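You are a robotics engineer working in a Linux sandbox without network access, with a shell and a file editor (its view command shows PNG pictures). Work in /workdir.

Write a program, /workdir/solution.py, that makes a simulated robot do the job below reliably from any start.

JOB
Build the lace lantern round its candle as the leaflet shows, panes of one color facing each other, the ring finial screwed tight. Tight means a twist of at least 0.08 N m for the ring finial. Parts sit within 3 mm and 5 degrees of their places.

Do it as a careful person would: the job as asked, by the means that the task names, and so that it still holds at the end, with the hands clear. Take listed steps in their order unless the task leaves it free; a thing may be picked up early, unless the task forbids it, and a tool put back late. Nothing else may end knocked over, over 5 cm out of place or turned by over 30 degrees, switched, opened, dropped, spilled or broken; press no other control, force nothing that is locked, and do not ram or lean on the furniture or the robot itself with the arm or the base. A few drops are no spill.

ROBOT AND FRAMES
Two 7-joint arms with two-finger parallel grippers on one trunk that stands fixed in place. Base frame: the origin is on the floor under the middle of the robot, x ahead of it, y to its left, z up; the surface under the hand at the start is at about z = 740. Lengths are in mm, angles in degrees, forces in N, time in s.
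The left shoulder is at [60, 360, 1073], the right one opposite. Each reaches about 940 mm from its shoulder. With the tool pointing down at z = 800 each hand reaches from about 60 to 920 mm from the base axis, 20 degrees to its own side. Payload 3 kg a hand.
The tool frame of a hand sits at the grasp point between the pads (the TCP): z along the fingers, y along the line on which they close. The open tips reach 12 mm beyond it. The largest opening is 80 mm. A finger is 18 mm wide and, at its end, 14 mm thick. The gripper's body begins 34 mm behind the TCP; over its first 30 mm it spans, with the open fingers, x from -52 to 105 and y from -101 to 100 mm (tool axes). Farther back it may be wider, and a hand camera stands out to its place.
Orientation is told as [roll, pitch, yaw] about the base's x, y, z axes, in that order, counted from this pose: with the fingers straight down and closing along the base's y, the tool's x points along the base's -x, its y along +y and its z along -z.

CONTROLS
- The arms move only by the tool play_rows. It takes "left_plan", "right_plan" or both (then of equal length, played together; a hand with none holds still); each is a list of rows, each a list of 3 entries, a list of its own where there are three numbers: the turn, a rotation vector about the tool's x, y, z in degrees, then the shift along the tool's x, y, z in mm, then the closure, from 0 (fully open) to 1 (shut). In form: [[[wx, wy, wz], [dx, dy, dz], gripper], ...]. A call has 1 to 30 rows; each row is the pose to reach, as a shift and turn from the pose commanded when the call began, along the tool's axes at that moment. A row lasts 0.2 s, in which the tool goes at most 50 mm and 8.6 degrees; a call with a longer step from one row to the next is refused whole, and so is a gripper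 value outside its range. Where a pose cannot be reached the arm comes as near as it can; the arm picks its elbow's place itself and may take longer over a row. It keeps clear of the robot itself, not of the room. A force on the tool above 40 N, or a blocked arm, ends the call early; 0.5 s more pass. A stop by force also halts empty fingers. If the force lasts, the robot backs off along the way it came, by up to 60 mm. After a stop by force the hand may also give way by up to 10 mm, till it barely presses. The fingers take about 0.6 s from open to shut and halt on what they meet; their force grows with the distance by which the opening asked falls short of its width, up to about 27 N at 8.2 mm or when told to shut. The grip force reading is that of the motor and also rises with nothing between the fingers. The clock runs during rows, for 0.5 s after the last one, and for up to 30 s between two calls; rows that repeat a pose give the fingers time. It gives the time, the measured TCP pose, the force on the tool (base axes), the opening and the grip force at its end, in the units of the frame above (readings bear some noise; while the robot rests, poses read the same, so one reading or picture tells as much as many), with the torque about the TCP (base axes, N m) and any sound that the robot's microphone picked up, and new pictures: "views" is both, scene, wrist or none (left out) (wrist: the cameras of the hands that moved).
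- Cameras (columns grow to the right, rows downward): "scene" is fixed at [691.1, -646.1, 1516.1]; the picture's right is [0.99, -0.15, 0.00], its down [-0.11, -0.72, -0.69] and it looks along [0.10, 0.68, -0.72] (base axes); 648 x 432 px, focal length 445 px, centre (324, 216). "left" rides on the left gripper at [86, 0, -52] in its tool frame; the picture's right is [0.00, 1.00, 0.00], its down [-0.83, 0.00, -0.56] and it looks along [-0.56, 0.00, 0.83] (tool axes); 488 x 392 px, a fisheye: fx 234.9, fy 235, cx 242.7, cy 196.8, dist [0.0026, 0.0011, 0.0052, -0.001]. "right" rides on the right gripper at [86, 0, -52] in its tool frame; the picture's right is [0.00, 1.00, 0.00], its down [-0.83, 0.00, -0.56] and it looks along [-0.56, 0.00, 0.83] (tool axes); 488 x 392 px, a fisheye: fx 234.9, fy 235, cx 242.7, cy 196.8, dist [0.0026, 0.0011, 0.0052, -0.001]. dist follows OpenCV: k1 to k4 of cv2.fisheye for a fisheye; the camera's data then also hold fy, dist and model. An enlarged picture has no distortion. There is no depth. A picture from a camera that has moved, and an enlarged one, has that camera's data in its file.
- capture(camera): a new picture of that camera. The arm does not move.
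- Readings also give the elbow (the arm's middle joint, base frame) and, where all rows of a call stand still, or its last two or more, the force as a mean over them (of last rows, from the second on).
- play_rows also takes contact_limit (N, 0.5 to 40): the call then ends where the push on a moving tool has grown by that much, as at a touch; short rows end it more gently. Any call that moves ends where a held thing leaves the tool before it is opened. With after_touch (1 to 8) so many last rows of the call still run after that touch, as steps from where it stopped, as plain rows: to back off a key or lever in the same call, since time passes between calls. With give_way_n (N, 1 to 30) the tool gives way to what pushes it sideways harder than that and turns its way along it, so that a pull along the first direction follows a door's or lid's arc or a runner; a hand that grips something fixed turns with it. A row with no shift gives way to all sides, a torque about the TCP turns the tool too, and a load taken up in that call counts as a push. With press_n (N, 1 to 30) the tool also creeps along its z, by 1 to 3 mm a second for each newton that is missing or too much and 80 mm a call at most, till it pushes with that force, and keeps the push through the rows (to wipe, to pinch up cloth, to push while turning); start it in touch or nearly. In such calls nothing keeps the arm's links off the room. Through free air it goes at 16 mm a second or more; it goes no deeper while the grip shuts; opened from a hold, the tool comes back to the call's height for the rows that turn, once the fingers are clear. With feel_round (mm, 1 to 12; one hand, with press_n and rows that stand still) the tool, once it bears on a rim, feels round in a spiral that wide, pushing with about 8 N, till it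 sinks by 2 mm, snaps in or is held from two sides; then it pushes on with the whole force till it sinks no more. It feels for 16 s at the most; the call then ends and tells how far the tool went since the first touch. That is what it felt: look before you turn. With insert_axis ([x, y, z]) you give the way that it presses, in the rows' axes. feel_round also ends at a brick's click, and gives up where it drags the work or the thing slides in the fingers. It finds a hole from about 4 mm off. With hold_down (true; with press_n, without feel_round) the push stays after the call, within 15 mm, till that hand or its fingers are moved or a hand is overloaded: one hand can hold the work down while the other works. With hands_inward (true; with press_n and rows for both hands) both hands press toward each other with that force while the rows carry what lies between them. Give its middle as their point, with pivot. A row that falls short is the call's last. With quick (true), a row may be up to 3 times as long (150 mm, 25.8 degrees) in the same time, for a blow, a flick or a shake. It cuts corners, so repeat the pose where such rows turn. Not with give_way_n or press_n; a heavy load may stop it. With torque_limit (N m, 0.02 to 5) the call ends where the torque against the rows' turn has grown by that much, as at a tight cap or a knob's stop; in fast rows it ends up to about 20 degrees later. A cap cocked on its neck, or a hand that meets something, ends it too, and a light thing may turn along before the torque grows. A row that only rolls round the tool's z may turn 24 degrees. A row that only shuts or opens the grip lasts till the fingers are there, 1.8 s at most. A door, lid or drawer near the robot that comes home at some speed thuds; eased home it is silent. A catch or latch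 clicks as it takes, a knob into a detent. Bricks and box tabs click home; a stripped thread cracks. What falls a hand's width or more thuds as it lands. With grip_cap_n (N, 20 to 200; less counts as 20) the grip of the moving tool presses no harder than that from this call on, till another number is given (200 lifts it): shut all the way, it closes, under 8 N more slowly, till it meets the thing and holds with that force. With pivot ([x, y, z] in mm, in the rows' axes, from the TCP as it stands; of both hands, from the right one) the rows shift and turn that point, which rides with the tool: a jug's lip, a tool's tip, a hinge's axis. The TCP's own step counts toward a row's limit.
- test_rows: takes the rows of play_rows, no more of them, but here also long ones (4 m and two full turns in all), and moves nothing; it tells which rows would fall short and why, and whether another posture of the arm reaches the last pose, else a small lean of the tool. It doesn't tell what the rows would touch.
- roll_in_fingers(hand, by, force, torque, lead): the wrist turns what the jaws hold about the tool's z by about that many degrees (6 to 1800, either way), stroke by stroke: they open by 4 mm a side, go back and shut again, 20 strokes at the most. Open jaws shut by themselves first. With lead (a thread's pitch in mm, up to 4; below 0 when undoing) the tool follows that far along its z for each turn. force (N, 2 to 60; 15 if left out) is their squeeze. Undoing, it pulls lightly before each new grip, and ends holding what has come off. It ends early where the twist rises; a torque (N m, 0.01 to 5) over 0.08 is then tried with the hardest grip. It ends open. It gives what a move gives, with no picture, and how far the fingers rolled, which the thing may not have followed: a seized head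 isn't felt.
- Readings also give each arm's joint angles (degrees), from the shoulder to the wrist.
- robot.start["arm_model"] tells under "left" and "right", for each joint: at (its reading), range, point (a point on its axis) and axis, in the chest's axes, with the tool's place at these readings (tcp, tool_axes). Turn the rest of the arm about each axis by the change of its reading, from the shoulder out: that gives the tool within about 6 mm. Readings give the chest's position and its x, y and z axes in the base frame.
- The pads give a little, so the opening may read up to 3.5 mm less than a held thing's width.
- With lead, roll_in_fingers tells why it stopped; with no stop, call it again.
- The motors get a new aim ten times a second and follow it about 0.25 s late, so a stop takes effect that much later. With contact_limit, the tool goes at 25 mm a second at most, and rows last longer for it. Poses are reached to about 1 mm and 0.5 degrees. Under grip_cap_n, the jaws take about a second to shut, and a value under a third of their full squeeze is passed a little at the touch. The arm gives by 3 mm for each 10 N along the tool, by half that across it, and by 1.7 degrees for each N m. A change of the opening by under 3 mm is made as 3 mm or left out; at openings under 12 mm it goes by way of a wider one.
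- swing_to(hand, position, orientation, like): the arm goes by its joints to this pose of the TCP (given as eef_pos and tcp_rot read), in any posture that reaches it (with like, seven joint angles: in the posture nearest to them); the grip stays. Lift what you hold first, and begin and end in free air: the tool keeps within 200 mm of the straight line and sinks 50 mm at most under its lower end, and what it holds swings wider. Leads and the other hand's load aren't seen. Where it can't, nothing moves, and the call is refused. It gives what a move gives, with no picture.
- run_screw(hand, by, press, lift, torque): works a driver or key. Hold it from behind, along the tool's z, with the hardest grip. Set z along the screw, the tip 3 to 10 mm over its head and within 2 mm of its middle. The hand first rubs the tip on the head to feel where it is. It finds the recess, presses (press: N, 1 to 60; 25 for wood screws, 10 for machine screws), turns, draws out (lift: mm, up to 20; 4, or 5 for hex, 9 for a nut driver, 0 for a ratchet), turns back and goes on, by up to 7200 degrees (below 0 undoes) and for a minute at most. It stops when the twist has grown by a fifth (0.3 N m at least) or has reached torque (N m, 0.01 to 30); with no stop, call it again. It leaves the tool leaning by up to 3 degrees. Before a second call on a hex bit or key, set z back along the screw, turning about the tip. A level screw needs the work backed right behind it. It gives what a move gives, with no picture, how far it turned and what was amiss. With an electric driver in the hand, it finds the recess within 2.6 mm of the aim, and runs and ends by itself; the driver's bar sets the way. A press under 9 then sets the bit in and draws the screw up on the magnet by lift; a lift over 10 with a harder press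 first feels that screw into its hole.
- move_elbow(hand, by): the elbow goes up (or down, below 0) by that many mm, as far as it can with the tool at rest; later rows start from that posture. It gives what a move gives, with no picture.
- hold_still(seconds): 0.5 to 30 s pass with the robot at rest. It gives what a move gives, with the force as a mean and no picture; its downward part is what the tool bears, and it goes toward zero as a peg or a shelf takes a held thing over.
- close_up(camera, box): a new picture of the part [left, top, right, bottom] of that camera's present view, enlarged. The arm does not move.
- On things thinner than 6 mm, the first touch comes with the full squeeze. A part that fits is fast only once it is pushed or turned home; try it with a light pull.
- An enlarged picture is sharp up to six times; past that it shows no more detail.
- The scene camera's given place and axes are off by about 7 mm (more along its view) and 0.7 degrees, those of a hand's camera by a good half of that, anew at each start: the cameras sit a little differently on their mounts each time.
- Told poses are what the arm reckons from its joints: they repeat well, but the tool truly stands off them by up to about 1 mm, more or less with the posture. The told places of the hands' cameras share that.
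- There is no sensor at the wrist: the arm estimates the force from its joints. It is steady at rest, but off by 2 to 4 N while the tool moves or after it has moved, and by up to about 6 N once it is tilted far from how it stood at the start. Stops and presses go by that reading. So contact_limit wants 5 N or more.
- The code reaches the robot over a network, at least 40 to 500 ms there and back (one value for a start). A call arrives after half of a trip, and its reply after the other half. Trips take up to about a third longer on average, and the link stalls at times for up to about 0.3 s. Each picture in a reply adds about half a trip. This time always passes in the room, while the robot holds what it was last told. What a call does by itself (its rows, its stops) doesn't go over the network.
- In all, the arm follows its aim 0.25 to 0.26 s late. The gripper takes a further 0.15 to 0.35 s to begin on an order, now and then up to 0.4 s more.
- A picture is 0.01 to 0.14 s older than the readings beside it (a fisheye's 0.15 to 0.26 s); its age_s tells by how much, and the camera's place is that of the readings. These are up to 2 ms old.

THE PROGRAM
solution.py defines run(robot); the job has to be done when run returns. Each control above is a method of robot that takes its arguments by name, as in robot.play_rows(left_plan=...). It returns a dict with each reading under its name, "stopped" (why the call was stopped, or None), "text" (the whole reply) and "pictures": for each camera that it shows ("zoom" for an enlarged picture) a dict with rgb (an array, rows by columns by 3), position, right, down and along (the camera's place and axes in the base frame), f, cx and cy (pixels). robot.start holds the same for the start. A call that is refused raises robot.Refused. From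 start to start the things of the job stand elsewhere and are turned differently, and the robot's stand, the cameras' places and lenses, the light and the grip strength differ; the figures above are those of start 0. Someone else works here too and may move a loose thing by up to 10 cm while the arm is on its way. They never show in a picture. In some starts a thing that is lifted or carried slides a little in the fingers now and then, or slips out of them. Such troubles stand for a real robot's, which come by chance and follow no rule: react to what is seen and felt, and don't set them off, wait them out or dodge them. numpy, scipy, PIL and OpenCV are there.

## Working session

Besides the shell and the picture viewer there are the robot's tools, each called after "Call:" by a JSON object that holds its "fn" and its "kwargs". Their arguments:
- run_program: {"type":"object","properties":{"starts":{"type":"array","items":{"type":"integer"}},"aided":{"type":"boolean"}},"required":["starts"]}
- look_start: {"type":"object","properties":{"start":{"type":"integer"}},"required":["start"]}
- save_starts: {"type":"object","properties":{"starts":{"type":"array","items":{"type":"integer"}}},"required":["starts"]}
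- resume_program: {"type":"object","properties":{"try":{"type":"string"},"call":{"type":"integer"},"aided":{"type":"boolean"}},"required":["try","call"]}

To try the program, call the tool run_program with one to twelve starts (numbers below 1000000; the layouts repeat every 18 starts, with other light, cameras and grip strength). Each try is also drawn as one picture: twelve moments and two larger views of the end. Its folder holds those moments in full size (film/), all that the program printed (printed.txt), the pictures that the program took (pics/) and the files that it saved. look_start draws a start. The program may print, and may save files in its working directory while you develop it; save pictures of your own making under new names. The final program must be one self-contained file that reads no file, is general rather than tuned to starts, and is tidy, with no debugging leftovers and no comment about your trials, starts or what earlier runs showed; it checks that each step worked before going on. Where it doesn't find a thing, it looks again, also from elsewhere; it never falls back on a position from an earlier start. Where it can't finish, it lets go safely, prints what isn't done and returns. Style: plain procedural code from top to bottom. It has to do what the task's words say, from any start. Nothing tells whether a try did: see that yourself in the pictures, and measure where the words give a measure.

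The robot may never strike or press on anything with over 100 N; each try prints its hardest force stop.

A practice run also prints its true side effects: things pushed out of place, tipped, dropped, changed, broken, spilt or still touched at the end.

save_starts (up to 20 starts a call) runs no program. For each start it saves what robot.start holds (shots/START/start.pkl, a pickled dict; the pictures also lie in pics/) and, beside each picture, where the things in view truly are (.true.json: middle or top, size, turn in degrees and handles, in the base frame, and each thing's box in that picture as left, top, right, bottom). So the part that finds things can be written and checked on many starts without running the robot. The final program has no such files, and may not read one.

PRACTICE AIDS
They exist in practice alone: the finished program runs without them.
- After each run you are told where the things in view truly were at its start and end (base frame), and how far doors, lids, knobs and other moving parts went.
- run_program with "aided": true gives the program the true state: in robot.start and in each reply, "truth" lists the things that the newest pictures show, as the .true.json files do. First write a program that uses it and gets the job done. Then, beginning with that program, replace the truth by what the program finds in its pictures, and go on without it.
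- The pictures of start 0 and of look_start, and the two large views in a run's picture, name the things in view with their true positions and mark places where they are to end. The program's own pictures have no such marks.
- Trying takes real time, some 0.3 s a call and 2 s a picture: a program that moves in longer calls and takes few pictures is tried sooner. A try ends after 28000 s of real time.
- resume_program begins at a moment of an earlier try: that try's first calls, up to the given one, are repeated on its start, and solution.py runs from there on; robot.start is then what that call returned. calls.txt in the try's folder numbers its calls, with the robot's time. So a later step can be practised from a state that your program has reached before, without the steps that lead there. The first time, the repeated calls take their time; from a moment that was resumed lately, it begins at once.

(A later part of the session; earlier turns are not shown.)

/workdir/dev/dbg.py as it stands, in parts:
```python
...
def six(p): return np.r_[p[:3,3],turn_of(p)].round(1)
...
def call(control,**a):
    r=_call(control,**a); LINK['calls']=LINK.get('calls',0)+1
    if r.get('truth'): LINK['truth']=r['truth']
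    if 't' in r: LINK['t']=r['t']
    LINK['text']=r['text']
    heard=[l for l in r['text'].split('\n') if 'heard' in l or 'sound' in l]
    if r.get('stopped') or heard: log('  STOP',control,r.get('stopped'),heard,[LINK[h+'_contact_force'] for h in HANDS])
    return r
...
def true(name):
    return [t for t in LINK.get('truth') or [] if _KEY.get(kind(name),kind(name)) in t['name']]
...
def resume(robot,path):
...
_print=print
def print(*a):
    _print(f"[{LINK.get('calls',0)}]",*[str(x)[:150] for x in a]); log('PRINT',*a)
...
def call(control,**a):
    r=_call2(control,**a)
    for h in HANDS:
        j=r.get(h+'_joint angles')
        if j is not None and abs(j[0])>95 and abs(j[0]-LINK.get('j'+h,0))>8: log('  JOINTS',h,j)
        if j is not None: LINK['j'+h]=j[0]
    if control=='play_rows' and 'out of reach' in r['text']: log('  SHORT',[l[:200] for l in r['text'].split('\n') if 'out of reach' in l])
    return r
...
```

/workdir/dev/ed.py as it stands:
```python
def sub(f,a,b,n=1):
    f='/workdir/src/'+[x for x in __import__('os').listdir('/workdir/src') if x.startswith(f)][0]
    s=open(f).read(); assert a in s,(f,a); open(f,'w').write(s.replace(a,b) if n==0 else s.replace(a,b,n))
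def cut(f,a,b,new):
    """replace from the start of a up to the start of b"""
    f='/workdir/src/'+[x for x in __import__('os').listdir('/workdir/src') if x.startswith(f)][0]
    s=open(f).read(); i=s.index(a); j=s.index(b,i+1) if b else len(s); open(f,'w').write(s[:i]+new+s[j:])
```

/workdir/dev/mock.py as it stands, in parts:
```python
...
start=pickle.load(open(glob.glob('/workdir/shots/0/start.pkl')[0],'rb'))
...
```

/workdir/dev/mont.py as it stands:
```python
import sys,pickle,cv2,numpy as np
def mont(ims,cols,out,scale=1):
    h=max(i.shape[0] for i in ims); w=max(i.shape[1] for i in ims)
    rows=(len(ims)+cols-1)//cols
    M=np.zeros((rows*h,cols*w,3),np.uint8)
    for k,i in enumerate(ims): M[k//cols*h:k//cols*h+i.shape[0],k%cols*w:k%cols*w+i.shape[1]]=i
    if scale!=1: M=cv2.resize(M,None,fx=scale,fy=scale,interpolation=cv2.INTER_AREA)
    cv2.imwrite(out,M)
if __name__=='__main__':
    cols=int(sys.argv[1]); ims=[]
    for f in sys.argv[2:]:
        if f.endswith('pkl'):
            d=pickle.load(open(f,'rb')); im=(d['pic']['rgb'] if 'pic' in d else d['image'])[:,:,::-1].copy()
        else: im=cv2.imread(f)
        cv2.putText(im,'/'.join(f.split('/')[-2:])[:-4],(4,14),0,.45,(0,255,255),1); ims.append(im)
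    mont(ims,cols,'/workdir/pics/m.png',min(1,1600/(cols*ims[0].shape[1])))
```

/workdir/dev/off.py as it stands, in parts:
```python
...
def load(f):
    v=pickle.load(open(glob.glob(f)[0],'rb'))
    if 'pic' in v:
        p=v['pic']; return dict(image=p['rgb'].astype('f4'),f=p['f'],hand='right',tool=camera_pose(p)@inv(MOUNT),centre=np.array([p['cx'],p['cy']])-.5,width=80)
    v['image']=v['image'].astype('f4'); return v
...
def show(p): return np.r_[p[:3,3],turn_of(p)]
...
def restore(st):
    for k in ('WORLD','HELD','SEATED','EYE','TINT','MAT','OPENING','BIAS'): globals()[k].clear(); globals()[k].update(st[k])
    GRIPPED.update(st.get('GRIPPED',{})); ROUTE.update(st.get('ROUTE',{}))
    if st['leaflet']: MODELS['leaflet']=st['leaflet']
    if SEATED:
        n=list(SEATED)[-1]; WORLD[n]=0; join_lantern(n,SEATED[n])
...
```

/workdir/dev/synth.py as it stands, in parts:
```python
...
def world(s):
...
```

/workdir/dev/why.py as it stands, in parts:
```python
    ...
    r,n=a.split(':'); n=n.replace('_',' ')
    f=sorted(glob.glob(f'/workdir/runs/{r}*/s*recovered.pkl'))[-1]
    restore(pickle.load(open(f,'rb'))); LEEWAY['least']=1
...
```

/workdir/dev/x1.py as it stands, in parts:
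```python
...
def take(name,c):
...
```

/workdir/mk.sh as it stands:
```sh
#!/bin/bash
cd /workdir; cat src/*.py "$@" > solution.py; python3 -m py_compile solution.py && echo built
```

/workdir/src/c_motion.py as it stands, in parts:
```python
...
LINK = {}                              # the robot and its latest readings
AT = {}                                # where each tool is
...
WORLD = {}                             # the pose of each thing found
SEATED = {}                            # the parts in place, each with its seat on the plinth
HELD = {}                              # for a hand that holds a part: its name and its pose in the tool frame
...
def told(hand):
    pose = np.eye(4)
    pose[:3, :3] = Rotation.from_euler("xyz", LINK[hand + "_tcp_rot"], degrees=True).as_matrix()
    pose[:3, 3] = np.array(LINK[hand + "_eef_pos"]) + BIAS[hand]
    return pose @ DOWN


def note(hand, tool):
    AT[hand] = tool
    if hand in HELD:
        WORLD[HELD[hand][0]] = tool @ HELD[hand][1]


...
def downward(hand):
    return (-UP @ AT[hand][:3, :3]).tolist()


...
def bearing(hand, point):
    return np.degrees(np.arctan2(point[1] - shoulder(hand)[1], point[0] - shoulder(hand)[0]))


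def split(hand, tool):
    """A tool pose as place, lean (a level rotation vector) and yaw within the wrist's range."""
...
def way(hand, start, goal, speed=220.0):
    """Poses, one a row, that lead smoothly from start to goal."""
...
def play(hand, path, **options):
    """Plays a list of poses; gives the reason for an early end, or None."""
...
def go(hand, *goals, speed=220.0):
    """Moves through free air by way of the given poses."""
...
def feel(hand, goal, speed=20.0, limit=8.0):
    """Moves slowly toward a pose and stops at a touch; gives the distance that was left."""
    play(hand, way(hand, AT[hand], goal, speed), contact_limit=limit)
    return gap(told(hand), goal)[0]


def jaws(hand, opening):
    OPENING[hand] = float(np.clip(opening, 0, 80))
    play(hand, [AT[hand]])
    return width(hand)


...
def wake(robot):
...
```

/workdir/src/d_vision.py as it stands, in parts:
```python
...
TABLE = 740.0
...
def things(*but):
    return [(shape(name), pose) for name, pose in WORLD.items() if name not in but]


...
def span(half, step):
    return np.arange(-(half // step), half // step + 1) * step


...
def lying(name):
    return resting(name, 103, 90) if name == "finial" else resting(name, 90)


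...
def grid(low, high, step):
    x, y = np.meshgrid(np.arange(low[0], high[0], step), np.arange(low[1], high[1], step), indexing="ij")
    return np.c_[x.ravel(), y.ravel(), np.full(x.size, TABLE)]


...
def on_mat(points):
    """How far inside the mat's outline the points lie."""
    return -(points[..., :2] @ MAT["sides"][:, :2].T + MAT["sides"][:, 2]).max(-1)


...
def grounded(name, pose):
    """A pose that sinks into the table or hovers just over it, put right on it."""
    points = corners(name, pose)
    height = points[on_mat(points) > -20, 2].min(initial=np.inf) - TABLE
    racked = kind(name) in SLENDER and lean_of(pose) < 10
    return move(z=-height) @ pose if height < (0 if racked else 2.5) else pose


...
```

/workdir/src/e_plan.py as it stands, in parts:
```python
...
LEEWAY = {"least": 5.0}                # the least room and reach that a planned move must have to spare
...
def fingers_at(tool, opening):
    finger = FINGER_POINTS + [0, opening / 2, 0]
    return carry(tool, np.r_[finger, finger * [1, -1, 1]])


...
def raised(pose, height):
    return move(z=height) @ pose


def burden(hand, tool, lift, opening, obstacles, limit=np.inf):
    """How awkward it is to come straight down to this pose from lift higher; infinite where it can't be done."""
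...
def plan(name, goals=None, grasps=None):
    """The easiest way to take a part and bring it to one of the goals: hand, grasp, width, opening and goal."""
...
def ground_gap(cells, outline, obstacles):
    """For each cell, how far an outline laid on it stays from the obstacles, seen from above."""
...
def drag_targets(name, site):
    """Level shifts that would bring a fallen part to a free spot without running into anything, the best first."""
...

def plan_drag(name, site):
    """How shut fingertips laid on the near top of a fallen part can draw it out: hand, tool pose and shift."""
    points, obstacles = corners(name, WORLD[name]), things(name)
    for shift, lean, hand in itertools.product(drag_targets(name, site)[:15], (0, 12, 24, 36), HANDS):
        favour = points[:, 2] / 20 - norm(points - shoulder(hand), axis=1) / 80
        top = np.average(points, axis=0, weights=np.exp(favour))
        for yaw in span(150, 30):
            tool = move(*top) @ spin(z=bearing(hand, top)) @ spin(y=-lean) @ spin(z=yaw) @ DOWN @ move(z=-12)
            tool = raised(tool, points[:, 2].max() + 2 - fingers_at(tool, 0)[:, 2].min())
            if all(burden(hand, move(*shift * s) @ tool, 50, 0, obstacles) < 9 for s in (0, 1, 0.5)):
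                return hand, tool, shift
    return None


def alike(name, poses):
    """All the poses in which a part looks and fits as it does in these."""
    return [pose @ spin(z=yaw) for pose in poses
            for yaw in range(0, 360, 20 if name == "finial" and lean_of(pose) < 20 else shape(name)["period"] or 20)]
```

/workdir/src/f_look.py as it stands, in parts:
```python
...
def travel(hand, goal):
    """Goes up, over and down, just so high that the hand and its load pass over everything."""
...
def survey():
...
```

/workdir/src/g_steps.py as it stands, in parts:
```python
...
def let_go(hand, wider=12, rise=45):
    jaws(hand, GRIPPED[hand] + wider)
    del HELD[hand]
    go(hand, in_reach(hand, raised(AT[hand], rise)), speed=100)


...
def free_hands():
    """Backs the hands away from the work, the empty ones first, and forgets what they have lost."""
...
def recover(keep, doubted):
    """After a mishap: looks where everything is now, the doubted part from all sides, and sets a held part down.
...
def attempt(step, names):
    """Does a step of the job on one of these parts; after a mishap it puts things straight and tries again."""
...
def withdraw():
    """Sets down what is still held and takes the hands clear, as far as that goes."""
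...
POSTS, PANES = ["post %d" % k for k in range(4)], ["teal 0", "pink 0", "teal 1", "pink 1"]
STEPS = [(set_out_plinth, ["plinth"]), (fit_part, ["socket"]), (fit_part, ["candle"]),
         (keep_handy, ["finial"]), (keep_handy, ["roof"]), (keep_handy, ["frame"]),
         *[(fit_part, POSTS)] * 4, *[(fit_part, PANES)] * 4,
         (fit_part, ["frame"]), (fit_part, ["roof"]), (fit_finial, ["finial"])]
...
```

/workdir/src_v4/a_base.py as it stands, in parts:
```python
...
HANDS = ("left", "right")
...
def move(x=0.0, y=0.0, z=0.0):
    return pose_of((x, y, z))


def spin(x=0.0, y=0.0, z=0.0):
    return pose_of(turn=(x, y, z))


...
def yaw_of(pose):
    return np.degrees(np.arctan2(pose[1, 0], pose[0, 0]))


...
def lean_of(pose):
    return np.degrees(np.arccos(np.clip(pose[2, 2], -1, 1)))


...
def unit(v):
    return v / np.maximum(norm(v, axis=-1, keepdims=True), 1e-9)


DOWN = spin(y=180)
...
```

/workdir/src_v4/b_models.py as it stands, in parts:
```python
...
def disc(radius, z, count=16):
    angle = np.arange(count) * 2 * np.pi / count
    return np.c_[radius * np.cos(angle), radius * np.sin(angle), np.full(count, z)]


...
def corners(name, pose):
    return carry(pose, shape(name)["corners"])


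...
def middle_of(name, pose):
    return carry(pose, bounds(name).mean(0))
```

```bash
cd /workdir; cat > /tmp/e.py <<'E'
from ed import *
cut('e','def plan_drag','def alike','''def plan_drag(name, site):
    """How shut fingertips laid on top of a fallen part can draw it out: hand, tool pose and shift, or None."""
    points, obstacles, starts = corners(name, WORLD[name]), things(name), []
    top = np.average(points, axis=0, weights=np.exp(points[:, 2] / 20))
    spots = [top, *(0.4 * top + 0.6 * points[np.argsort(points[:, 2])[-4:]])]
    for spot, hand, lean, yaw in itertools.product(spots, HANDS, (0, 12, 24, 36), span(150, 30)):
        tool = move(*spot) @ spin(z=bearing(hand, spot)) @ spin(y=-lean) @ spin(z=yaw) @ DOWN @ move(z=-12)
        tool = raised(tool, points[:, 2].max() + 2 - fingers_at(tool, 0)[:, 2].min())
        starts.append((burden(hand, tool, 50, 0, obstacles) + norm(spot - top) / 15, hand, tool))
    starts.sort(key=lambda start: start[0])
    for shift, (cost, hand, tool) in itertools.product(drag_targets(name, site)[:15], starts):
        if cost < 12 and all(burden(hand, move(*shift * s) @ tool, 50, 0, obstacles) < 12 for s in (1, 0.5)):
            return hand, tool, shift
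    return None


''')
E
dev/py /tmp/e.py; cat > /tmp/a.py <<'E'
from off import *
for a in '038_start85:teal_1 038_start77:pink_0 038_start78:pink_0 038_start80:teal_1 038_start89:teal_1 038_start75:pink_0'.split():
    r,n=a.split(':'); n=n.replace('_',' ')
    F=sorted(glob.glob(f'/workdir/runs/{r}*/s*recovered.pkl'))
    restore(pickle.load(open(F[-1],'rb'))); LEEWAY['least']=5
    WORLD[n]=grounded(n,WORLD[n]); site=WORLD['lantern']
    t2=time.time(); d=plan_drag(n,site)
    print(a,middle_of(n,WORLD[n]).round(),'drag',d and (d[0],show(d[1]).round(),round(lean_of(d[1]@DOWN)),d[2].round()),round(time.time()-t2,1))
E
dev/py /tmp/a.py
cat > dev/x2.py <<'E'
# go on from a state of an earlier try, chosen by the robot's clock
def run(robot):
    import glob,re
    t=robot.start['t']; best=None
    for spec in open('/workdir/dev/resume.txt').read().split('\n'):
        if not spec.strip(): continue
        d,c,n=spec.split(); c=int(c)
        tc=[float(l.split()[1]) for l in open(f'/workdir/runs/{d}/calls.txt') if l.split()[0]==str(c)][0]
        if best is None or abs(tc-t)<best[0]: best=abs(tc-t),d,c,n.replace('_',' ')
    _,d,c,n=best; _print('resuming',best)
    f=sorted(glob.glob(f'/workdir/runs/{d}/s{c:04d}_*'))[-1]
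    resume(robot,f[len('/workdir/runs/'):])
    for h in HANDS: note(h,AT[h])
    try:
        if n!='-': recover(None,n)
        left={}
        for s,names in STEPS:
            key=tuple(names); left.setdefault(key,len([x for x in names if x not in SEATED]))
            if s is keep_handy:
                if not any(p in SEATED for p in POSTS) and left[key]: attempt(s,names)
            elif left[key]:
                left[key]-=1; attempt(s,names)
                if names==['frame']: break
        print('done')
    except Trouble as e: print('Stopped',e); free_hands()
    withdraw()
E
cat > dev/resume.txt <<'E'
038_start85 459 teal_1
038_start78 347 pink_0
038_start80 384 teal_1
038_start89 307 teal_1
038_start75 373 pink_0
038_start77 471 pink_0
E
./mk.sh dev/dbg.py; python3 dev/mock.py 0 | tail -3; P=0.04 python3 dev/mock.py 2 7 | tail -30 | cut -c1-150; ./mk.sh dev/dbg.py dev/x2.py; for s in $(cat dev/resume.txt | tr ' ' ':'); do IFS=: read d c n <<< $s; grep "^$c " runs/$d/calls.txt; done
```

```text
038_start85:teal_1 [804. -13. 742.] drag ('right', array([ 790.,  -51.,  761., -141.,   94.,  -10.]), 12, array([-13., -48.,   0.])) 2.6
038_start77:pink_0 [ 822. -138.  743.] drag ('right', array([ 841., -171.,  762.,   67.,  156.,   11.]), 12, array([ 0., 50.,  0.])) 2.3
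038_start78:pink_0 [ 901. -354.  759.] drag ('right', array([ 900., -355.,  783., -157.,   42.,  -51.]), 36, array([-156.,   90.,    0.])) 3.6
038_start80:teal_1 [ 739. -221.  789.] drag ('right', array([ 740., -244.,  851.,  116.,  138.,   -0.]), 0, array([-48.,  13.,   0.])) 1.0
038_start89:teal_1 [ 775. -278.  805.] drag ('right', array([ 760., -281.,  872.,  120.,  134.,   -0.]), 0, array([50.,  0.,  0.])) 1.0
038_start75:pink_0 [ 847. -371.  798.] drag None 1.0
built
== layout 0
[365] The lantern is built and its finial is tight.
367 calls 9 s
[220] Setback with the post 2: the fingers met something on their way to the post 2.
[314] Setback with the pink 0: the fingers met something on their way to the pink 0.
[394] Setback with the frame: the fingers met something on their way to the frame.
[480] Setback with the finial: the turning hand was stopped: the held thing left the tool.
[539] Setback with the finial: the lantern can't be made out under the hand.
  hunted finial err [ -52.  -100.   204.9] yaw 28.9 tilt 0.0/90
[580] Setback with the finial: the lantern can't be made out under the hand.
  hunted finial err [ -52.  -100.   204.7] yaw -31.1 tilt 0.0/90
[683] Setback with the finial: the turning hand was stopped: the held thing left the tool.
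  hunted finial err [ -52.  -100.   201.7] yaw 3.9 tilt 0.0/90
[724] The lantern is built and its finial is tight.
725 calls 13 s
== layout 7
[65] Setback with the candle: the left hand was stopped on its way: the held thing left the tool.
[109] Setback with the candle: the left hand was stopped on its way: the held thing left the tool.
[143] Setback with the candle: the left hand was stopped on its way: force.
  hunted candle err [123. 190.  14.] yaw 42.0 tilt 0.0/90
[222] Setback with the post 0: the left hand was stopped on its way: force.
[310] Setback with the post 2: the post 2 is not seen in its seat.
[364] Setback with the teal 0: the right hand was stopped on its way: force.
[420] Setback with the teal 1: the lantern is not where it stood.
[457] Setback with the pink 1: the right hand was stopped on its way: the held thing left the tool.
[533] Setback with the roof: the fingers met something on their way to the roof.
[549] Setback with the roof: the fingers met something on their way to the roof.
  hunted roof err [  -8.  -211.    20.5] yaw 7.0 tilt 0.0/90
[677] Setback with the finial: the finial's ring was missed.
[708] Setback with the finial: the turning hand was stopped: the held thing left the tool.
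  hunted finial err [-44.  -76.  201.7] yaw -39.5 tilt 0.0/90
[747] The lantern is built and its finial is tight.
748 calls 12 s
built
459 804.7 s close_up
347 518.7 s close_up
384 647.4 s close_up
307 488.4 s close_up
373 586.0 s close_up
471 870.1 s close_up
```

Call:
{"fn": "resume_program", "kwargs": {"try": "038_start85", "call": 459, "aided": true}}

```text
start 85: the program ran to its end; ended at 1259 s after 202 calls; force stops 1, the hardest at 40 N; side effects: none; picture: runs/039_start85/film.png
truly, at the start (base frame, mm): lantern plinth middle [742.0, 91.0, 750.0], turned -103.0 degrees; candle socket middle [886.0, -106.0, 755.0], turned 14.0 degrees; votive candle middle [568.0, 38.0, 764.0], turned -126.0 degrees; grooved post middle [722.0, 376.0, 814.0], turned -77.0 degrees; grooved post middle [672.0, 364.0, 814.0], turned -77.0 degrees; grooved post middle [621.0, 352.0, 814.0], turned -77.0 degrees; grooved post middle [571.0, 339.0, 814.0], turned -77.0 degrees; pink lace pane middle [751.0, -220.0, 799.0], turned -92.0 degrees; teal lace pane middle [699.0, -219.0, 799.0], turned -92.0 degrees; teal lace pane middle [803.0, -222.0, 799.0], turned -92.0 degrees; pink lace pane middle [855.0, -223.0, 799.0], turned -92.0 degrees; crown frame middle [603.0, 210.0, 749.0], turned -74.0 degrees; lantern roof middle [654.0, -88.0, 770.0], turned -88.0 degrees; ring finial middle [831.0, -34.0, 747.0], turned 100.0 degrees; post stand middle [647.0, 358.0, 751.0], turned 13.0 degrees; pane stand middle [779.0, -221.0, 750.0], turned -2.0 degrees
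truly, at the end (base frame, mm): lantern plinth middle [665.0, 53.0, 750.0], turned 6.0 degrees; grooved post middle [618.0, 90.0, 814.0], turned -174.0 degrees; grooved post middle [711.0, 16.0, 814.0], turned -174.0 degrees; grooved post middle [702.0, 99.0, 814.0], turned -174.0 degrees; grooved post middle [628.0, 6.0, 814.0], turned -173.0 degrees; pink lace pane middle [623.0, 48.0, 814.0], turned 97.0 degrees; teal lace pane middle [659.0, 94.0, 814.0], turned 7.0 degrees; teal lace pane middle [669.0, 11.0, 814.0], turned 6.0 degrees; pink lace pane middle [706.0, 57.0, 814.0], turned 97.0 degrees; crown frame middle [664.0, 53.0, 879.0], turned 7.0 degrees; lantern roof middle [781.0, 180.0, 770.0], turned -59.0 degrees; ring finial middle [638.0, -99.0, 747.0], turned -143.0 degrees; post stand middle [647.0, 358.0, 751.0], turned 13.0 degrees; leaf pair middle [702.0, -550.0, 745.0], turned -84.0 degrees; lace frill middle [778.0, -482.0, 745.0], turned -79.0 degrees; purple wooden flower middle [784.0, -580.0, 745.0], turned -14.0 degrees
resuming (0.0, '038_start85', 459, 'teal 1')
  hunted teal 1 err [-0.3  0.5  0.5] yaw 11.1 tilt 90.1/90
  hunted teal 1 err [0.5 1.  1.1] yaw -5.6 tilt 89.8/90
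  dragged teal 1 err [0.5 1.  1.1] yaw -5.6 tilt 89.8/90
  hunted teal 1 err [0.6 1.  0.5] yaw 9.4 tilt 90.1/90
  dragged teal 1 err [0.6 1.  0.5] yaw 9.4 tilt 90.1/90
  hunted teal 1 err [-0.5  0.8  1.5] yaw -14.2 tilt 89.6/90
  dragged teal 1 err [-0.5  0.8  1.5] yaw -14.2 tilt 89.6/90
[199] done
```

Call:
{"fn": "resume_program", "kwargs": {"try": "038_start89", "call": 307, "aided": true}}

```text
start 89: the program ran to its end; ended at 1451 s after 392 calls; force stops 1, the hardest at 40 N; side effects: none; picture: runs/040_start89/film.png
truly, at the start (base frame, mm): lantern plinth middle [755.0, 26.0, 750.0], turned -65.0 degrees; candle socket middle [854.0, -84.0, 755.0], turned 31.0 degrees; votive candle middle [598.0, 45.0, 764.0], turned 2.0 degrees; grooved post middle [776.0, 378.0, 814.0], turned -79.0 degrees; grooved post middle [725.0, 368.0, 814.0], turned -79.0 degrees; grooved post middle [674.0, 358.0, 814.0], turned -79.0 degrees; grooved post middle [623.0, 348.0, 814.0], turned -79.0 degrees; pink lace pane middle [762.0, -273.0, 799.0], turned -78.0 degrees; teal lace pane middle [711.0, -284.0, 799.0], turned -78.0 degrees; teal lace pane middle [813.0, -263.0, 799.0], turned -78.0 degrees; pink lace pane middle [863.0, -252.0, 799.0], turned -78.0 degrees; crown frame middle [639.0, 175.0, 749.0], turned -74.0 degrees; lantern roof middle [692.0, -141.0, 770.0], turned -83.0 degrees; ring finial middle [637.0, -22.0, 747.0], turned 89.0 degrees; green satin spool middle [514.0, 720.0, 774.0], turned 11.0 degrees; red satin spool middle [525.0, 667.0, 774.0], turned -169.0 degrees
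truly, at the end (base frame, mm): lantern plinth middle [696.0, 4.0, 750.0], turned -96.0 degrees; candle socket middle [696.0, 3.0, 761.0], turned -14.0 degrees; votive candle middle [696.0, 3.0, 774.0], turned -87.0 degrees; grooved post middle [734.0, -43.0, 814.0], turned -95.0 degrees; grooved post middle [742.0, 41.0, 814.0], turned 174.0 degrees; grooved post middle [658.0, 50.0, 814.0], turned 174.0 degrees; grooved post middle [650.0, -34.0, 814.0], turned 174.0 degrees; pink lace pane middle [738.0, -1.0, 814.0], turned 83.0 degrees; teal lace pane middle [692.0, -38.0, 814.0], turned -6.0 degrees; teal lace pane middle [700.0, 46.0, 814.0], turned -6.0 degrees; pink lace pane middle [655.0, 8.0, 814.0], turned 84.0 degrees; crown frame middle [696.0, 4.0, 879.0], turned -6.0 degrees; lantern roof middle [692.0, -141.0, 770.0], turned -83.0 degrees; ring finial middle [761.0, 158.0, 747.0], turned 27.0 degrees; post stand middle [700.0, 363.0, 751.0], turned 11.0 degrees; purple satin spool middle [535.0, 614.0, 774.0], turned 11.0 degrees
resuming (0.0, '038_start89', 307, 'teal 1')
  hunted teal 1 err [-1.   0.7 -0.3] yaw -1.0 tilt 19.0/19
  hunted teal 1 err [-0.4  0.2 -0.6] yaw 24.6 tilt 90.2/90
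  dragged teal 1 err [-0.4  0.2 -0.6] yaw 24.6 tilt 90.2/90
  hunted teal 1 err [-1.3  1.   0.6] yaw 12.8 tilt 90.3/90
  dragged teal 1 err [-1.3  1.   0.6] yaw 12.8 tilt 90.3/90
  hunted teal 1 err [-0.8  0.2  0.1] yaw -5.5 tilt 92.0/92
  dragged teal 1 err [-0.8  0.2  0.1] yaw -5.5 tilt 92.0/92
  hunted teal 1 err [-1.2  0.8  0.3] yaw 26.0 tilt 90.1/90
  dragged teal 1 err [-1.2  0.8  0.3] yaw 26.0 tilt 90.1/90
[158] Setback with the teal 1: no hand gets at the teal 1.
  hunted teal 1 err [-0.8  0.8  0.6] yaw 23.0 tilt 90.2/90
  dragged teal 1 err [-0.8  0.8  0.6] yaw 23.0 tilt 90.2/90
  hunted teal 1 err [-1.   0.2  0.6] yaw -26.7 tilt 90.3/90
  dragged teal 1 err [-1.   0.2  0.6] yaw -26.7 tilt 90.3/90
  hunted teal 1 err [-0.6  0.5  0.5] yaw 22.7 tilt 90.2/90
  dragged teal 1 err [-0.6  0.5  0.5] yaw 22.7 tilt 90.2/90
  hunted teal 1 err [-0.1  1.4  1.7] yaw 13.7 tilt 91.5/90
  dragged teal 1 err [-0.1  1.4  1.7] yaw 13.7 tilt 91.5/90
[329] Setback with the teal 1: no hand gets at the teal 1.
[389] done
```

```bash
cd /workdir; for r in 039_start85 040_start89; do grep -E "== drag|PLAY|STOP|hunted|feel left|== park|== grip|PRINT" runs/$r/log.txt | cut -c1-250 | head -48; echo; done
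```

```text
[30 851s]   hunted teal 1 [815.9 -67.2 742.6 -80.1  62.   80.6] err [-0.3  0.5  0.5] yaw 11.1 tilt 90.1/90
[30 851s] == grip pink 1 right on part [ -0.   0. 107.   0. 180.   0.] width 73
[37 866s]   feel left 0.7 F [-2.2, -1.2, -0.2]
[47 884s]   feel left 0.4 F [-1.9, -2.1, 0.3]
[48 890s]   feel left 0.7 F [-2.3, -1.2, -0.6]
[51 892s] == park teal 1
[51 892s] == drag teal 1 ('right', array([ 786.6,  -52.9,  761.1, -141.5,   93.8,   -9.9]), 12, array([-12.94, -48.3 ,   0.  ]))
[54 933s]   STOP play_rows stopped in row 15 (right hand): the force on the tool changed by as much as was asked; the commanded pose now lies on the row's line, as far along as the tool got [] [[-0.7, -0.1, -2.6], [-0.7, -0.8, 0.0]]
[54 933s]   feel left 18.5 F [-0.7, -0.8, 0.0]
[55 934s]   STOP play_rows stopped in row 5 (right hand): the force on the tool passed its limit at 40 N (the readings are from after the stop); the commanded pose is now the measured one [] [[-0.1, 0.1, -2.5], [-2.2, -1.1, 0.8]]
[55 934s]   PLAY stopped in row 5 (right hand): the force on the tool passed its limit at 40 N (the readings are from after the stop); the commanded pose is now the measured one 9 [38.8  0.3] t: 934.5 | left_eef_pos: [660.2, 429.6, 1059.8] | left_tcp
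[81 981s]   hunted teal 1 [813.8 -74.6 743.  -58.8 -74.7 -56.9] err [0.5 1.  1.1] yaw -5.6 tilt 89.8/90
[81 981s] ===== dragged real 1150
[81 981s] == park teal 1
[81 981s] == drag teal 1 ('right', array([ 783.9,  -60.3,  762.4, -141.1,   94.3,   -9.9]), 12, array([-12.94, -48.3 ,   0.  ]))
[84 1023s]   STOP play_rows stopped in row 15 (right hand): the force on the tool changed by as much as was asked; the commanded pose now lies on the row's line, as far along as the tool got [] [[-0.3, 0.8, -1.8], [-2.3, -2.0, 1.4]]
[84 1023s]   feel left 17.3 F [-2.3, -2.0, 1.4]
[85 1025s]   PLAY None 9 [2.9 0.2] t: 1025.1 | left_eef_pos: [661.1, 429.8, 1058.8] | left_tcp_rot: [-0.4, 0.2, -0.3] | left_contact_force: [-0.7, 0.8, -1.9] | left_torque: [-0.05, 0.03, -0.16] | left_gripper_width: 33.6 | left_grasp_force: 0.0 | lef
[88 1035s]   PLAY it fell short 28 [3.1 0.4] t: 1034.8 | left_eef_pos: [661.2, 429.7, 1058.7] | left_tcp_rot: [-0.4, 0.2, -0.3] | left_contact_force: [-1.4, 0.3, -2.5] | left_torque: [0.11, -0.11, -0.07] | left_gripper_width: 33.6 | left_grasp_force:
[112 1071s]   hunted teal 1 [809.3 -96.9 742.6 -82.1  60.4  82.6] err [0.6 1.  0.5] yaw 9.4 tilt 90.1/90
[112 1071s] ===== dragged real 1273
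[112 1071s] == park teal 1
[112 1071s] == drag teal 1 ('right', array([ 789.7,  -46.5,  761.1, -141.7,   93.4,   -9.8]), 12, array([-35.36, -35.36,   0.  ]))
[115 1112s]   STOP play_rows stopped in row 15 (right hand): the force on the tool changed by as much as was asked; the commanded pose now lies on the row's line, as far along as the tool got [] [[-1.7, 1.4, -2.7], [-2.4, -1.7, 0.6]]
[115 1112s]   feel left 18.5 F [-2.4, -1.7, 0.6]
[116 1115s]   PLAY None 9 [1.4 0.3] t: 1115.0 | left_eef_pos: [661.6, 429.7, 1061.0] | left_tcp_rot: [0.1, -0.2, 0.0] | left_contact_force: [-1.7, 1.4, -2.7] | left_torque: [-0.21, -0.16, -0.07] | left_gripper_width: 33.6 | left_grasp_force: 0.0 | le
[117 1117s]   PLAY it fell short 7 [4.3 0.3] t: 1117.0 | left_eef_pos: [661.7, 429.6, 1061.0] | left_tcp_rot: [0.1, -0.2, 0.0] | left_contact_force: [-1.9, 1.0, -2.8] | left_torque: [-0.15, -0.18, -0.08] | left_gripper_width: 33.6 | left_grasp_force:
[142 1160s]   hunted teal 1 [ 787.5 -119.   743.1  -56.5  -75.5  -54.6] err [-0.5  0.8  1.5] yaw -14.2 tilt 89.6/90
[142 1160s] ===== dragged real 1387
[142 1160s] == grip teal 1 right on part [  10.5   -0.    60.1 -127.8   -0.   126.8] width 73
[148 1173s]   feel left 1.1 F [-2.6, -0.1, 2.2]
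[149 1175s]   STOP play_rows stopped in row 8 (right hand): the force on the tool changed by as much as was asked; the commanded pose now lies on the row's line, as far along as the tool got [] [[-1.9, 1.1, -1.7], [-2.6, -0.7, 1.9]]
[149 1175s]   feel left 6.1 F [-2.6, -0.7, 1.9]
[159 1194s]   feel left 0.5 F [-2.1, -0.7, -0.9]
[172 1214s]   feel left 0.9 F [-1.7, 0.3, -1.4]
[173 1219s]   feel left 0.8 F [-1.0, 0.4, -1.6]
[176 1221s] == grip frame left on part [   0.   42.   15. -180.    0.    0.] width 30
[182 1232s]   feel left 0.4 F [-1.2, 1.0, -1.3]
[195 1250s]   feel left 0.4 F [-1.8, 0.1, -3.1]
[196 1251s]   feel left 0.3 F [-1.0, -0.7, -3.0]
[199 1254s] PRINT done

[31 533s]   hunted teal 1 [ 791.3 -273.5  760.2    2.2  -18.9   11. ] err [-1.   0.7 -0.3] yaw -1.0 tilt 19.0/19
[31 533s] == park teal 1
[31 533s] == drag teal 1 ('right', array([ 756.9, -280.5,  877.7,  119.9,  134.3,   -0. ]), 0, array([50.,  0.,  0.]))
[34 572s]   STOP play_rows stopped in row 15 (right hand): the force on the tool changed by as much as was asked; the commanded pose now lies on the row's line, as far along as the tool got [] [[-0.8, 1.5, 2.0], [0.4, 0.0, 1.9]]
[34 572s]   feel left 19.0 F [0.4, 0.0, 1.9]
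[35 574s]   PLAY it fell short 9 [7.1 0.4] t: 574.5 | left_eef_pos: [659.6, 430.2, 1061.3] | left_tcp_rot: [0.0, 0.3, -0.2] | left_contact_force: [-0.7, 1.5, 2.1] | left_torque: [-0.47, -0.06, -0.04] | left_gripper_width: 29.6 | left_grasp_force: 0.1
[36 576s]   PLAY it fell short 7 [4.  0.4] t: 576.5 | left_eef_pos: [659.8, 430.1, 1061.2] | left_tcp_rot: [0.0, 0.3, -0.2] | left_contact_force: [-0.9, 2.2, 1.9] | left_torque: [-0.51, -0.09, -0.03] | left_gripper_width: 29.6 | left_grasp_force: 0.1
[63 620s]   hunted teal 1 [ 797.2 -274.   761.6 -121.1  -12.1 -120.4] err [-0.4  0.2 -0.6] yaw 24.6 tilt 90.2/90
[63 620s] ===== dragged real 684
[63 620s] == park teal 1
[63 620s] == drag teal 1 ('right', array([ 875.3, -234.8,  780.2, -172.2,   32.3,  -17.4]), 12, array([-33.65, 125.57,   0.  ]))
[67 663s]   STOP play_rows stopped in row 14 (right hand): the force on the tool changed by as much as was asked; the commanded pose now lies on the row's line, as far along as the tool got [] [[1.0, 3.2, 1.7], [0.9, 0.6, 1.5]]
[67 663s]   feel left 19.6 F [0.9, 0.6, 1.5]
[68 667s]   PLAY it fell short 19 [19.5  0. ] t: 667.4 | left_eef_pos: [659.1, 430.4, 1061.3] | left_tcp_rot: [0.0, 0.0, -0.2] | left_contact_force: [1.2, 3.1, 1.0] | left_torque: [-0.42, 0.25, -0.03] | left_gripper_width: 29.6 | left_grasp_force: 0.
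[96 716s]   hunted teal 1 [ 796.  -254.   762.9  -10.5   90.    12.8] err [-1.3  1.   0.6] yaw 12.8 tilt 90.3/90
[96 716s] ===== dragged real 818
[96 716s] == park teal 1
[96 716s] == drag teal 1 ('right', array([ 869.4, -210.8,  785. ,  -90.9,  128.8,  -14. ]), 24, array([-23.29,  86.93,   0.  ]))
[99 757s]   STOP play_rows stopped in row 15 (right hand): the force on the tool changed by as much as was asked; the commanded pose now lies on the row's line, as far along as the tool got [] [[0.2, 1.7, 0.9], [0.4, -0.9, 3.1]]
[99 757s]   feel left 17.4 F [0.4, -0.9, 3.1]
[100 761s]   PLAY it fell short 14 [20.8  0. ] t: 760.7 | left_eef_pos: [658.9, 430.3, 1060.4] | left_tcp_rot: [-0.1, 0.2, 0.5] | left_contact_force: [0.2, 1.7, 0.9] | left_torque: [-0.26, 0.05, 0.07] | left_gripper_width: 29.6 | left_grasp_force: 0.
[127 807s]   hunted teal 1 [ 782.8 -204.7  760.   118.9   46.   123.1] err [-0.8  0.2  0.1] yaw -5.5 tilt 92.0/92
[127 807s] ===== dragged real 969
[127 807s] == park teal 1
[127 807s] == drag teal 1 ('right', array([ 868.2, -204.7,  795.3,  -91.4,  128.4,  -13.9]), 24, array([ 0., 50.,  0.]))
[130 849s]   STOP play_rows stopped in row 19 (right hand): the force on the tool changed by as much as was asked; the commanded pose now lies on the row's line, as far along as the tool got [] [[0.0, 2.5, -0.3], [0.9, -0.6, 1.8]]
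[130 849s]   feel left 7.1 F [0.9, -0.6, 1.8]
[131 851s]   PLAY it fell short 9 [10.6  0. ] t: 851.1 | left_eef_pos: [660.2, 429.9, 1060.8] | left_tcp_rot: [0.0, 0.2, 0.1] | left_contact_force: [0.0, 2.7, -0.3] | left_torque: [-0.44, -0.02, -0.03] | left_gripper_width: 29.6 | left_grasp_force: 0
[158 898s]   hunted teal 1 [ 781.2 -173.5  742.5 -119.2  -15.6 -118.8] err [-1.2  0.8  0.3] yaw 26.0 tilt 90.1/90
[158 898s] ===== dragged real 1134
[158 898s] PRINT Setback with the teal 1: no hand gets at the teal 1.
[170 910s] == grip pink 1 right on part [   0.6    0.   107.    -0.  -174.    -0. ] width 73
[177 925s]   feel left 0.6 F [0.8, 1.3, 2.7]
[186 942s]   feel left 0.4 F [0.9, 1.2, 2.3]
[187 947s]   feel left 0.7 F [1.0, 0.2, 2.1]
[190 950s] == park teal 1
[190 950s] == drag teal 1 ('right', array([ 832.6, -159.6,  757.1, -173. ,   23.5,  -17. ]), 12, array([-12.94,  48.3 ,   0.  ]))
[193 988s]   STOP play_rows stopped in row 14 (right hand): the force on the tool changed by as much as was asked; the commanded pose now lies on the row's line, as far along as the tool got [] [[0.9, 1.3, 1.4], [0.8, 2.2, 1.6]]
[193 988s]   feel left 22.6 F [0.8, 2.2, 1.6]
[194 991s]   PLAY None 9 [0.2 0.1] t: 991.0 | left_eef_pos: [660.4, 429.9, 1061.5] | left_tcp_rot: [0.0, 0.2, -0.1] | left_contact_force: [0.7, 0.8, 0.6] | left_torque: [-0.14, 0.04, 0.09] | left_gripper_width: 29.6 | left_grasp_force: 0.0 | left_joi
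[228 1051s]   hunted teal 1 [ 778.7 -147.6  742.8  -11.6   89.7   12.4] err [-0.8  0.8  0.6] yaw 23.0 tilt 90.2/90
[228 1051s] ===== dragged real 1422
[228 1051s] == park teal 1
[228 1051s] == park roof
[228 1051s] == drag teal 1 ('right', array([ 828.1, -133.5,  761.8, -159.7,   63.8,  -14.2]), 12, array([12.94, 48.3 ,  0.  ]))
[231 1093s]   STOP play_rows stopped in row 15 (right hand): the force on the tool changed by as much as was asked; the commanded pose now lies on the row's line, as far along as the tool got [] [[0.8, 0.6, 0.4], [1.4, 0.9, 1.9]]
[231 1093s]   feel left 18.4 F [1.4, 0.9, 1.9]
[232 1095s]   STOP play_rows stopped in row 8 (right hand): the force on the tool passed its limit at 40 N (the readings are from after the stop); the commanded pose is now the measured one [] [[0.4, 0.8, 0.7], [-0.2, 0.7, 5.8]]
```

```bash
cd /workdir; cat > dev/x3.py <<'E'
def run(robot):
    wake(robot); survey()
    n='teal 0'
    P=[p for p in parking_places_(n)]
    h=take(n,plan(n))
    goal=None
    site=move(*WORLD['plinth'][:2,3],TABLE)
    # carry the plinth's place free: lay the pane on the mat behind the racks
    spot=P[0]; _print('spot',six(spot))
    t=move(*middle_of(n,spot)[:2],TABLE+6)@spin(z=yaw_of(WORLD[n]))@spin(y=-20)@move(z=0)
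    t=move(*(spin(z=yaw_of(WORLD[n]))[:3,0]*50))@t
    travel(h,t@inv(HELD[h][1])); let_go(h,14,100)
    def where():
        call('capture',camera=h); T=[t for t in true(n) if t['tilt']>45]
        return (np.array(T[0]['centre'],float),T[0]['yaw']) if T else (None,None)
    c,y=where(); _print('lies',c,y); home=c.copy()
    jaws(h,0)
    V=[(0,0,7,0,0),(0,0,4,3,0),(0,0,0,0,0),(15,0,4,3,0),(15,90,4,3,0),(28,0,4,3,0),(15,0,0,0,0),(15,90,0,0,0),(0,0,12,3,0),(0,90,4,3,0),(0,0,4,3,1),(15,0,4,3,1)]
    for k,(lean,yaw,f,still,hook) in enumerate(V):
        d=(home-c)*[1,1,0]; d=unit(d)*40 if norm(d)>15 else spin(z=bearing(h,c)+180)[:3,0]*40
        at=c-d*(1.75 if hook else 0)
        tool=move(*at)@spin(z=bearing(h,c))@spin(y=-lean)@spin(z=yaw)@DOWN@move(z=-12)
        tool=raised(tool,746-fingers_at(tool,0)[:,2].min())
        try:
            go(h,raised(tool,25)); feel(h,raised(tool,-12),15); z0=told(h)[2,3]
            if hook: go(h,raised(told(h),1.2),speed=20); s=play(h,way(h,AT[h],move(*d*1.5)@AT[h],40))
            elif f: s=play(h,[AT[h]]*still+way(h,AT[h],move(*d)@AT[h],40),press_n=f,insert_axis=downward(h))
            else: go(h,raised(told(h),-1.5),speed=20); s=play(h,way(h,AT[h],move(*d)@AT[h],40))
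            F=LINK[h+'_contact_force']; moved=told(h)[:3,3]-tool[:3,3]; dz=told(h)[2,3]-z0
            note(h,told(h)); go(h,raised(AT[h],70))
        except Trouble as e: _print('trouble',e); note(h,told(h)); go(h,raised(AT[h],70)); continue
        c2,y2=where()
        _print((lean,yaw,f,still,hook),'d',d[:2].round(),'pane',(c2-c)[:2].round(),'turn',round(y2-y),'tool',moved[:2].round(),round(dz,1),'F',F,str(s)[:60]); c,y=c2,y2
def parking_places_(n):
    cells=grid((600,-560),(800,561),10); outline=disc(60,0)
    free=ground_gap(cells,outline,things()); free[on_mat(cells)<90]=-99
    k=free.argmax(); _print('free',free[k]); return [move(*cells[k])@lying(n)]
E
./mk.sh dev/dbg.py dev/x3.py; cat > /tmp/a.py <<'E'
from off import *
exec(open('/workdir/dev/synth.py').read())
for S in range(18):
    world(S)
    cells=grid((600,-560),(780,561),10); free=ground_gap(cells,disc(60,0),things()); free[on_mat(cells)<90]=-99
    print(S,cells[free.argmax()],free.max().round())
E
dev/py /tmp/a.py
```

```text
built
0 [ 680. -100.  740.] -11.0
1 [770. 220. 740.] 21.0
2 [770.  50. 740.] 14.0
3 [770.  10. 740.] -17.0
4 [770.   0. 740.] 9.0
5 [770. 160. 740.] -1.0
6 [700. 280. 740.] -4.0
7 [620. 210. 740.] 5.0
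8 [770. 130. 740.] 11.0
9 [770. 140. 740.] 20.0
10 [670. -10. 740.] -1.0
11 [ 770. -210.  740.] 6.0
12 [770. 190. 740.] 5.0
13 [760. 250. 740.] 36.0
14 [770. -10. 740.] 18.0
15 [730. 200. 740.] 22.0
16 [770. 170. 740.] 16.0
17 [770. 250. 740.] 30.0
```

```bash
cd /workdir; ls; ls dev src; wc -l src/*.py; cat mk.sh; cat dev/x3.py
```

```text
__pycache__
dev
dump.py
mk.sh
pics
runs
shots
solution.py
src
src_v0
src_v1
src_v2
src_v3
src_v4
start0
dev:
base0.py
col.py
dbg.py
drops.py
ed.py
eye0.pkl
eyes.pkl
h1.py
last.py
lay.py
lay2.py
layouts.pkl
m1.py
m2.py
m3.py
m4.py
meas.py
mock.py
mont.py
odd.py
off.py
opt.py
py
resume.txt
shape.py
synth.py
t1.py
t2.py
t3.py
t4.py
t5.py
t6.py
t7.py
t8.py
why.py
x1.py
x2.py
x3.py
xlib.py

src:
a_base.py
b_models.py
c_motion.py
d_vision.py
e_plan.py
f_look.py
g_steps.py
   71 src/a_base.py
  180 src/b_models.py
  157 src/c_motion.py
  477 src/d_vision.py
  341 src/e_plan.py
  195 src/f_look.py
  566 src/g_steps.py
 1987 total
#!/bin/bash
cd /workdir; cat src/*.py "$@" > solution.py; python3 -m py_compile solution.py && echo built
def run(robot):
    wake(robot); survey()
    n='teal 0'
    P=[p for p in parking_places_(n)]
    h=take(n,plan(n))
    goal=None
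    site=move(*WORLD['plinth'][:2,3],TABLE)
    # carry the plinth's place free: lay the pane on the mat behind the racks
    spot=P[0]; _print('spot',six(spot))
    t=move(*middle_of(n,spot)[:2],TABLE+6)@spin(z=yaw_of(WORLD[n]))@spin(y=-20)@move(z=0)
    t=move(*(spin(z=yaw_of(WORLD[n]))[:3,0]*50))@t
    travel(h,t@inv(HELD[h][1])); let_go(h,14,100)
    def where():
        call('capture',camera=h); T=[t for t in true(n) if t['tilt']>45]
        return (np.array(T[0]['centre'],float),T[0]['yaw']) if T else (None,None)
    c,y=where(); _print('lies',c,y); home=c.copy()
    jaws(h,0)
    V=[(0,0,7,0,0),(0,0,4,3,0),(0,0,0,0,0),(15,0,4,3,0),(15,90,4,3,0),(28,0,4,3,0),(15,0,0,0,0),(15,90,0,0,0),(0,0,12,3,0),(0,90,4,3,0),(0,0,4,3,1),(15,0,4,3,1)]
    for k,(lean,yaw,f,still,hook) in enumerate(V):
        d=(home-c)*[1,1,0]; d=unit(d)*40 if norm(d)>15 else spin(z=bearing(h,c)+180)[:3,0]*40
        at=c-d*(1.75 if hook else 0)
        tool=move(*at)@spin(z=bearing(h,c))@spin(y=-lean)@spin(z=yaw)@DOWN@move(z=-12)
        tool=raised(tool,746-fingers_at(tool,0)[:,2].min())
        try:
            go(h,raised(tool,25)); feel(h,raised(tool,-12),15); z0=told(h)[2,3]
            if hook: go(h,raised(told(h),1.2),speed=20); s=play(h,way(h,AT[h],move(*d*1.5)@AT[h],40))
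            elif f: s=play(h,[AT[h]]*still+way(h,AT[h],move(*d)@AT[h],40),press_n=f,insert_axis=downward(h))
            else: go(h,raised(told(h),-1.5),speed=20); s=play(h,way(h,AT[h],move(*d)@AT[h],40))
            F=LINK[h+'_contact_force']; moved=told(h)[:3,3]-tool[:3,3]; dz=told(h)[2,3]-z0
            note(h,told(h)); go(h,raised(AT[h],70))
        except Trouble as e: _print('trouble',e); note(h,told(h)); go(h,raised(AT[h],70)); continue
        c2,y2=where()
        _print((lean,yaw,f,still,hook),'d',d[:2].round(),'pane',(c2-c)[:2].round(),'turn',round(y2-y),'tool',moved[:2].round(),round(dz,1),'F',F,str(s)[:60]); c,y=c2,y2
def parking_places_(n):
    cells=grid((600,-560),(800,561),10); outline=disc(60,0)
    free=ground_gap(cells,outline,things()); free[on_mat(cells)<90]=-99
    k=free.argmax(); _print('free',free[k]); return [move(*cells[k])@lying(n)]
```

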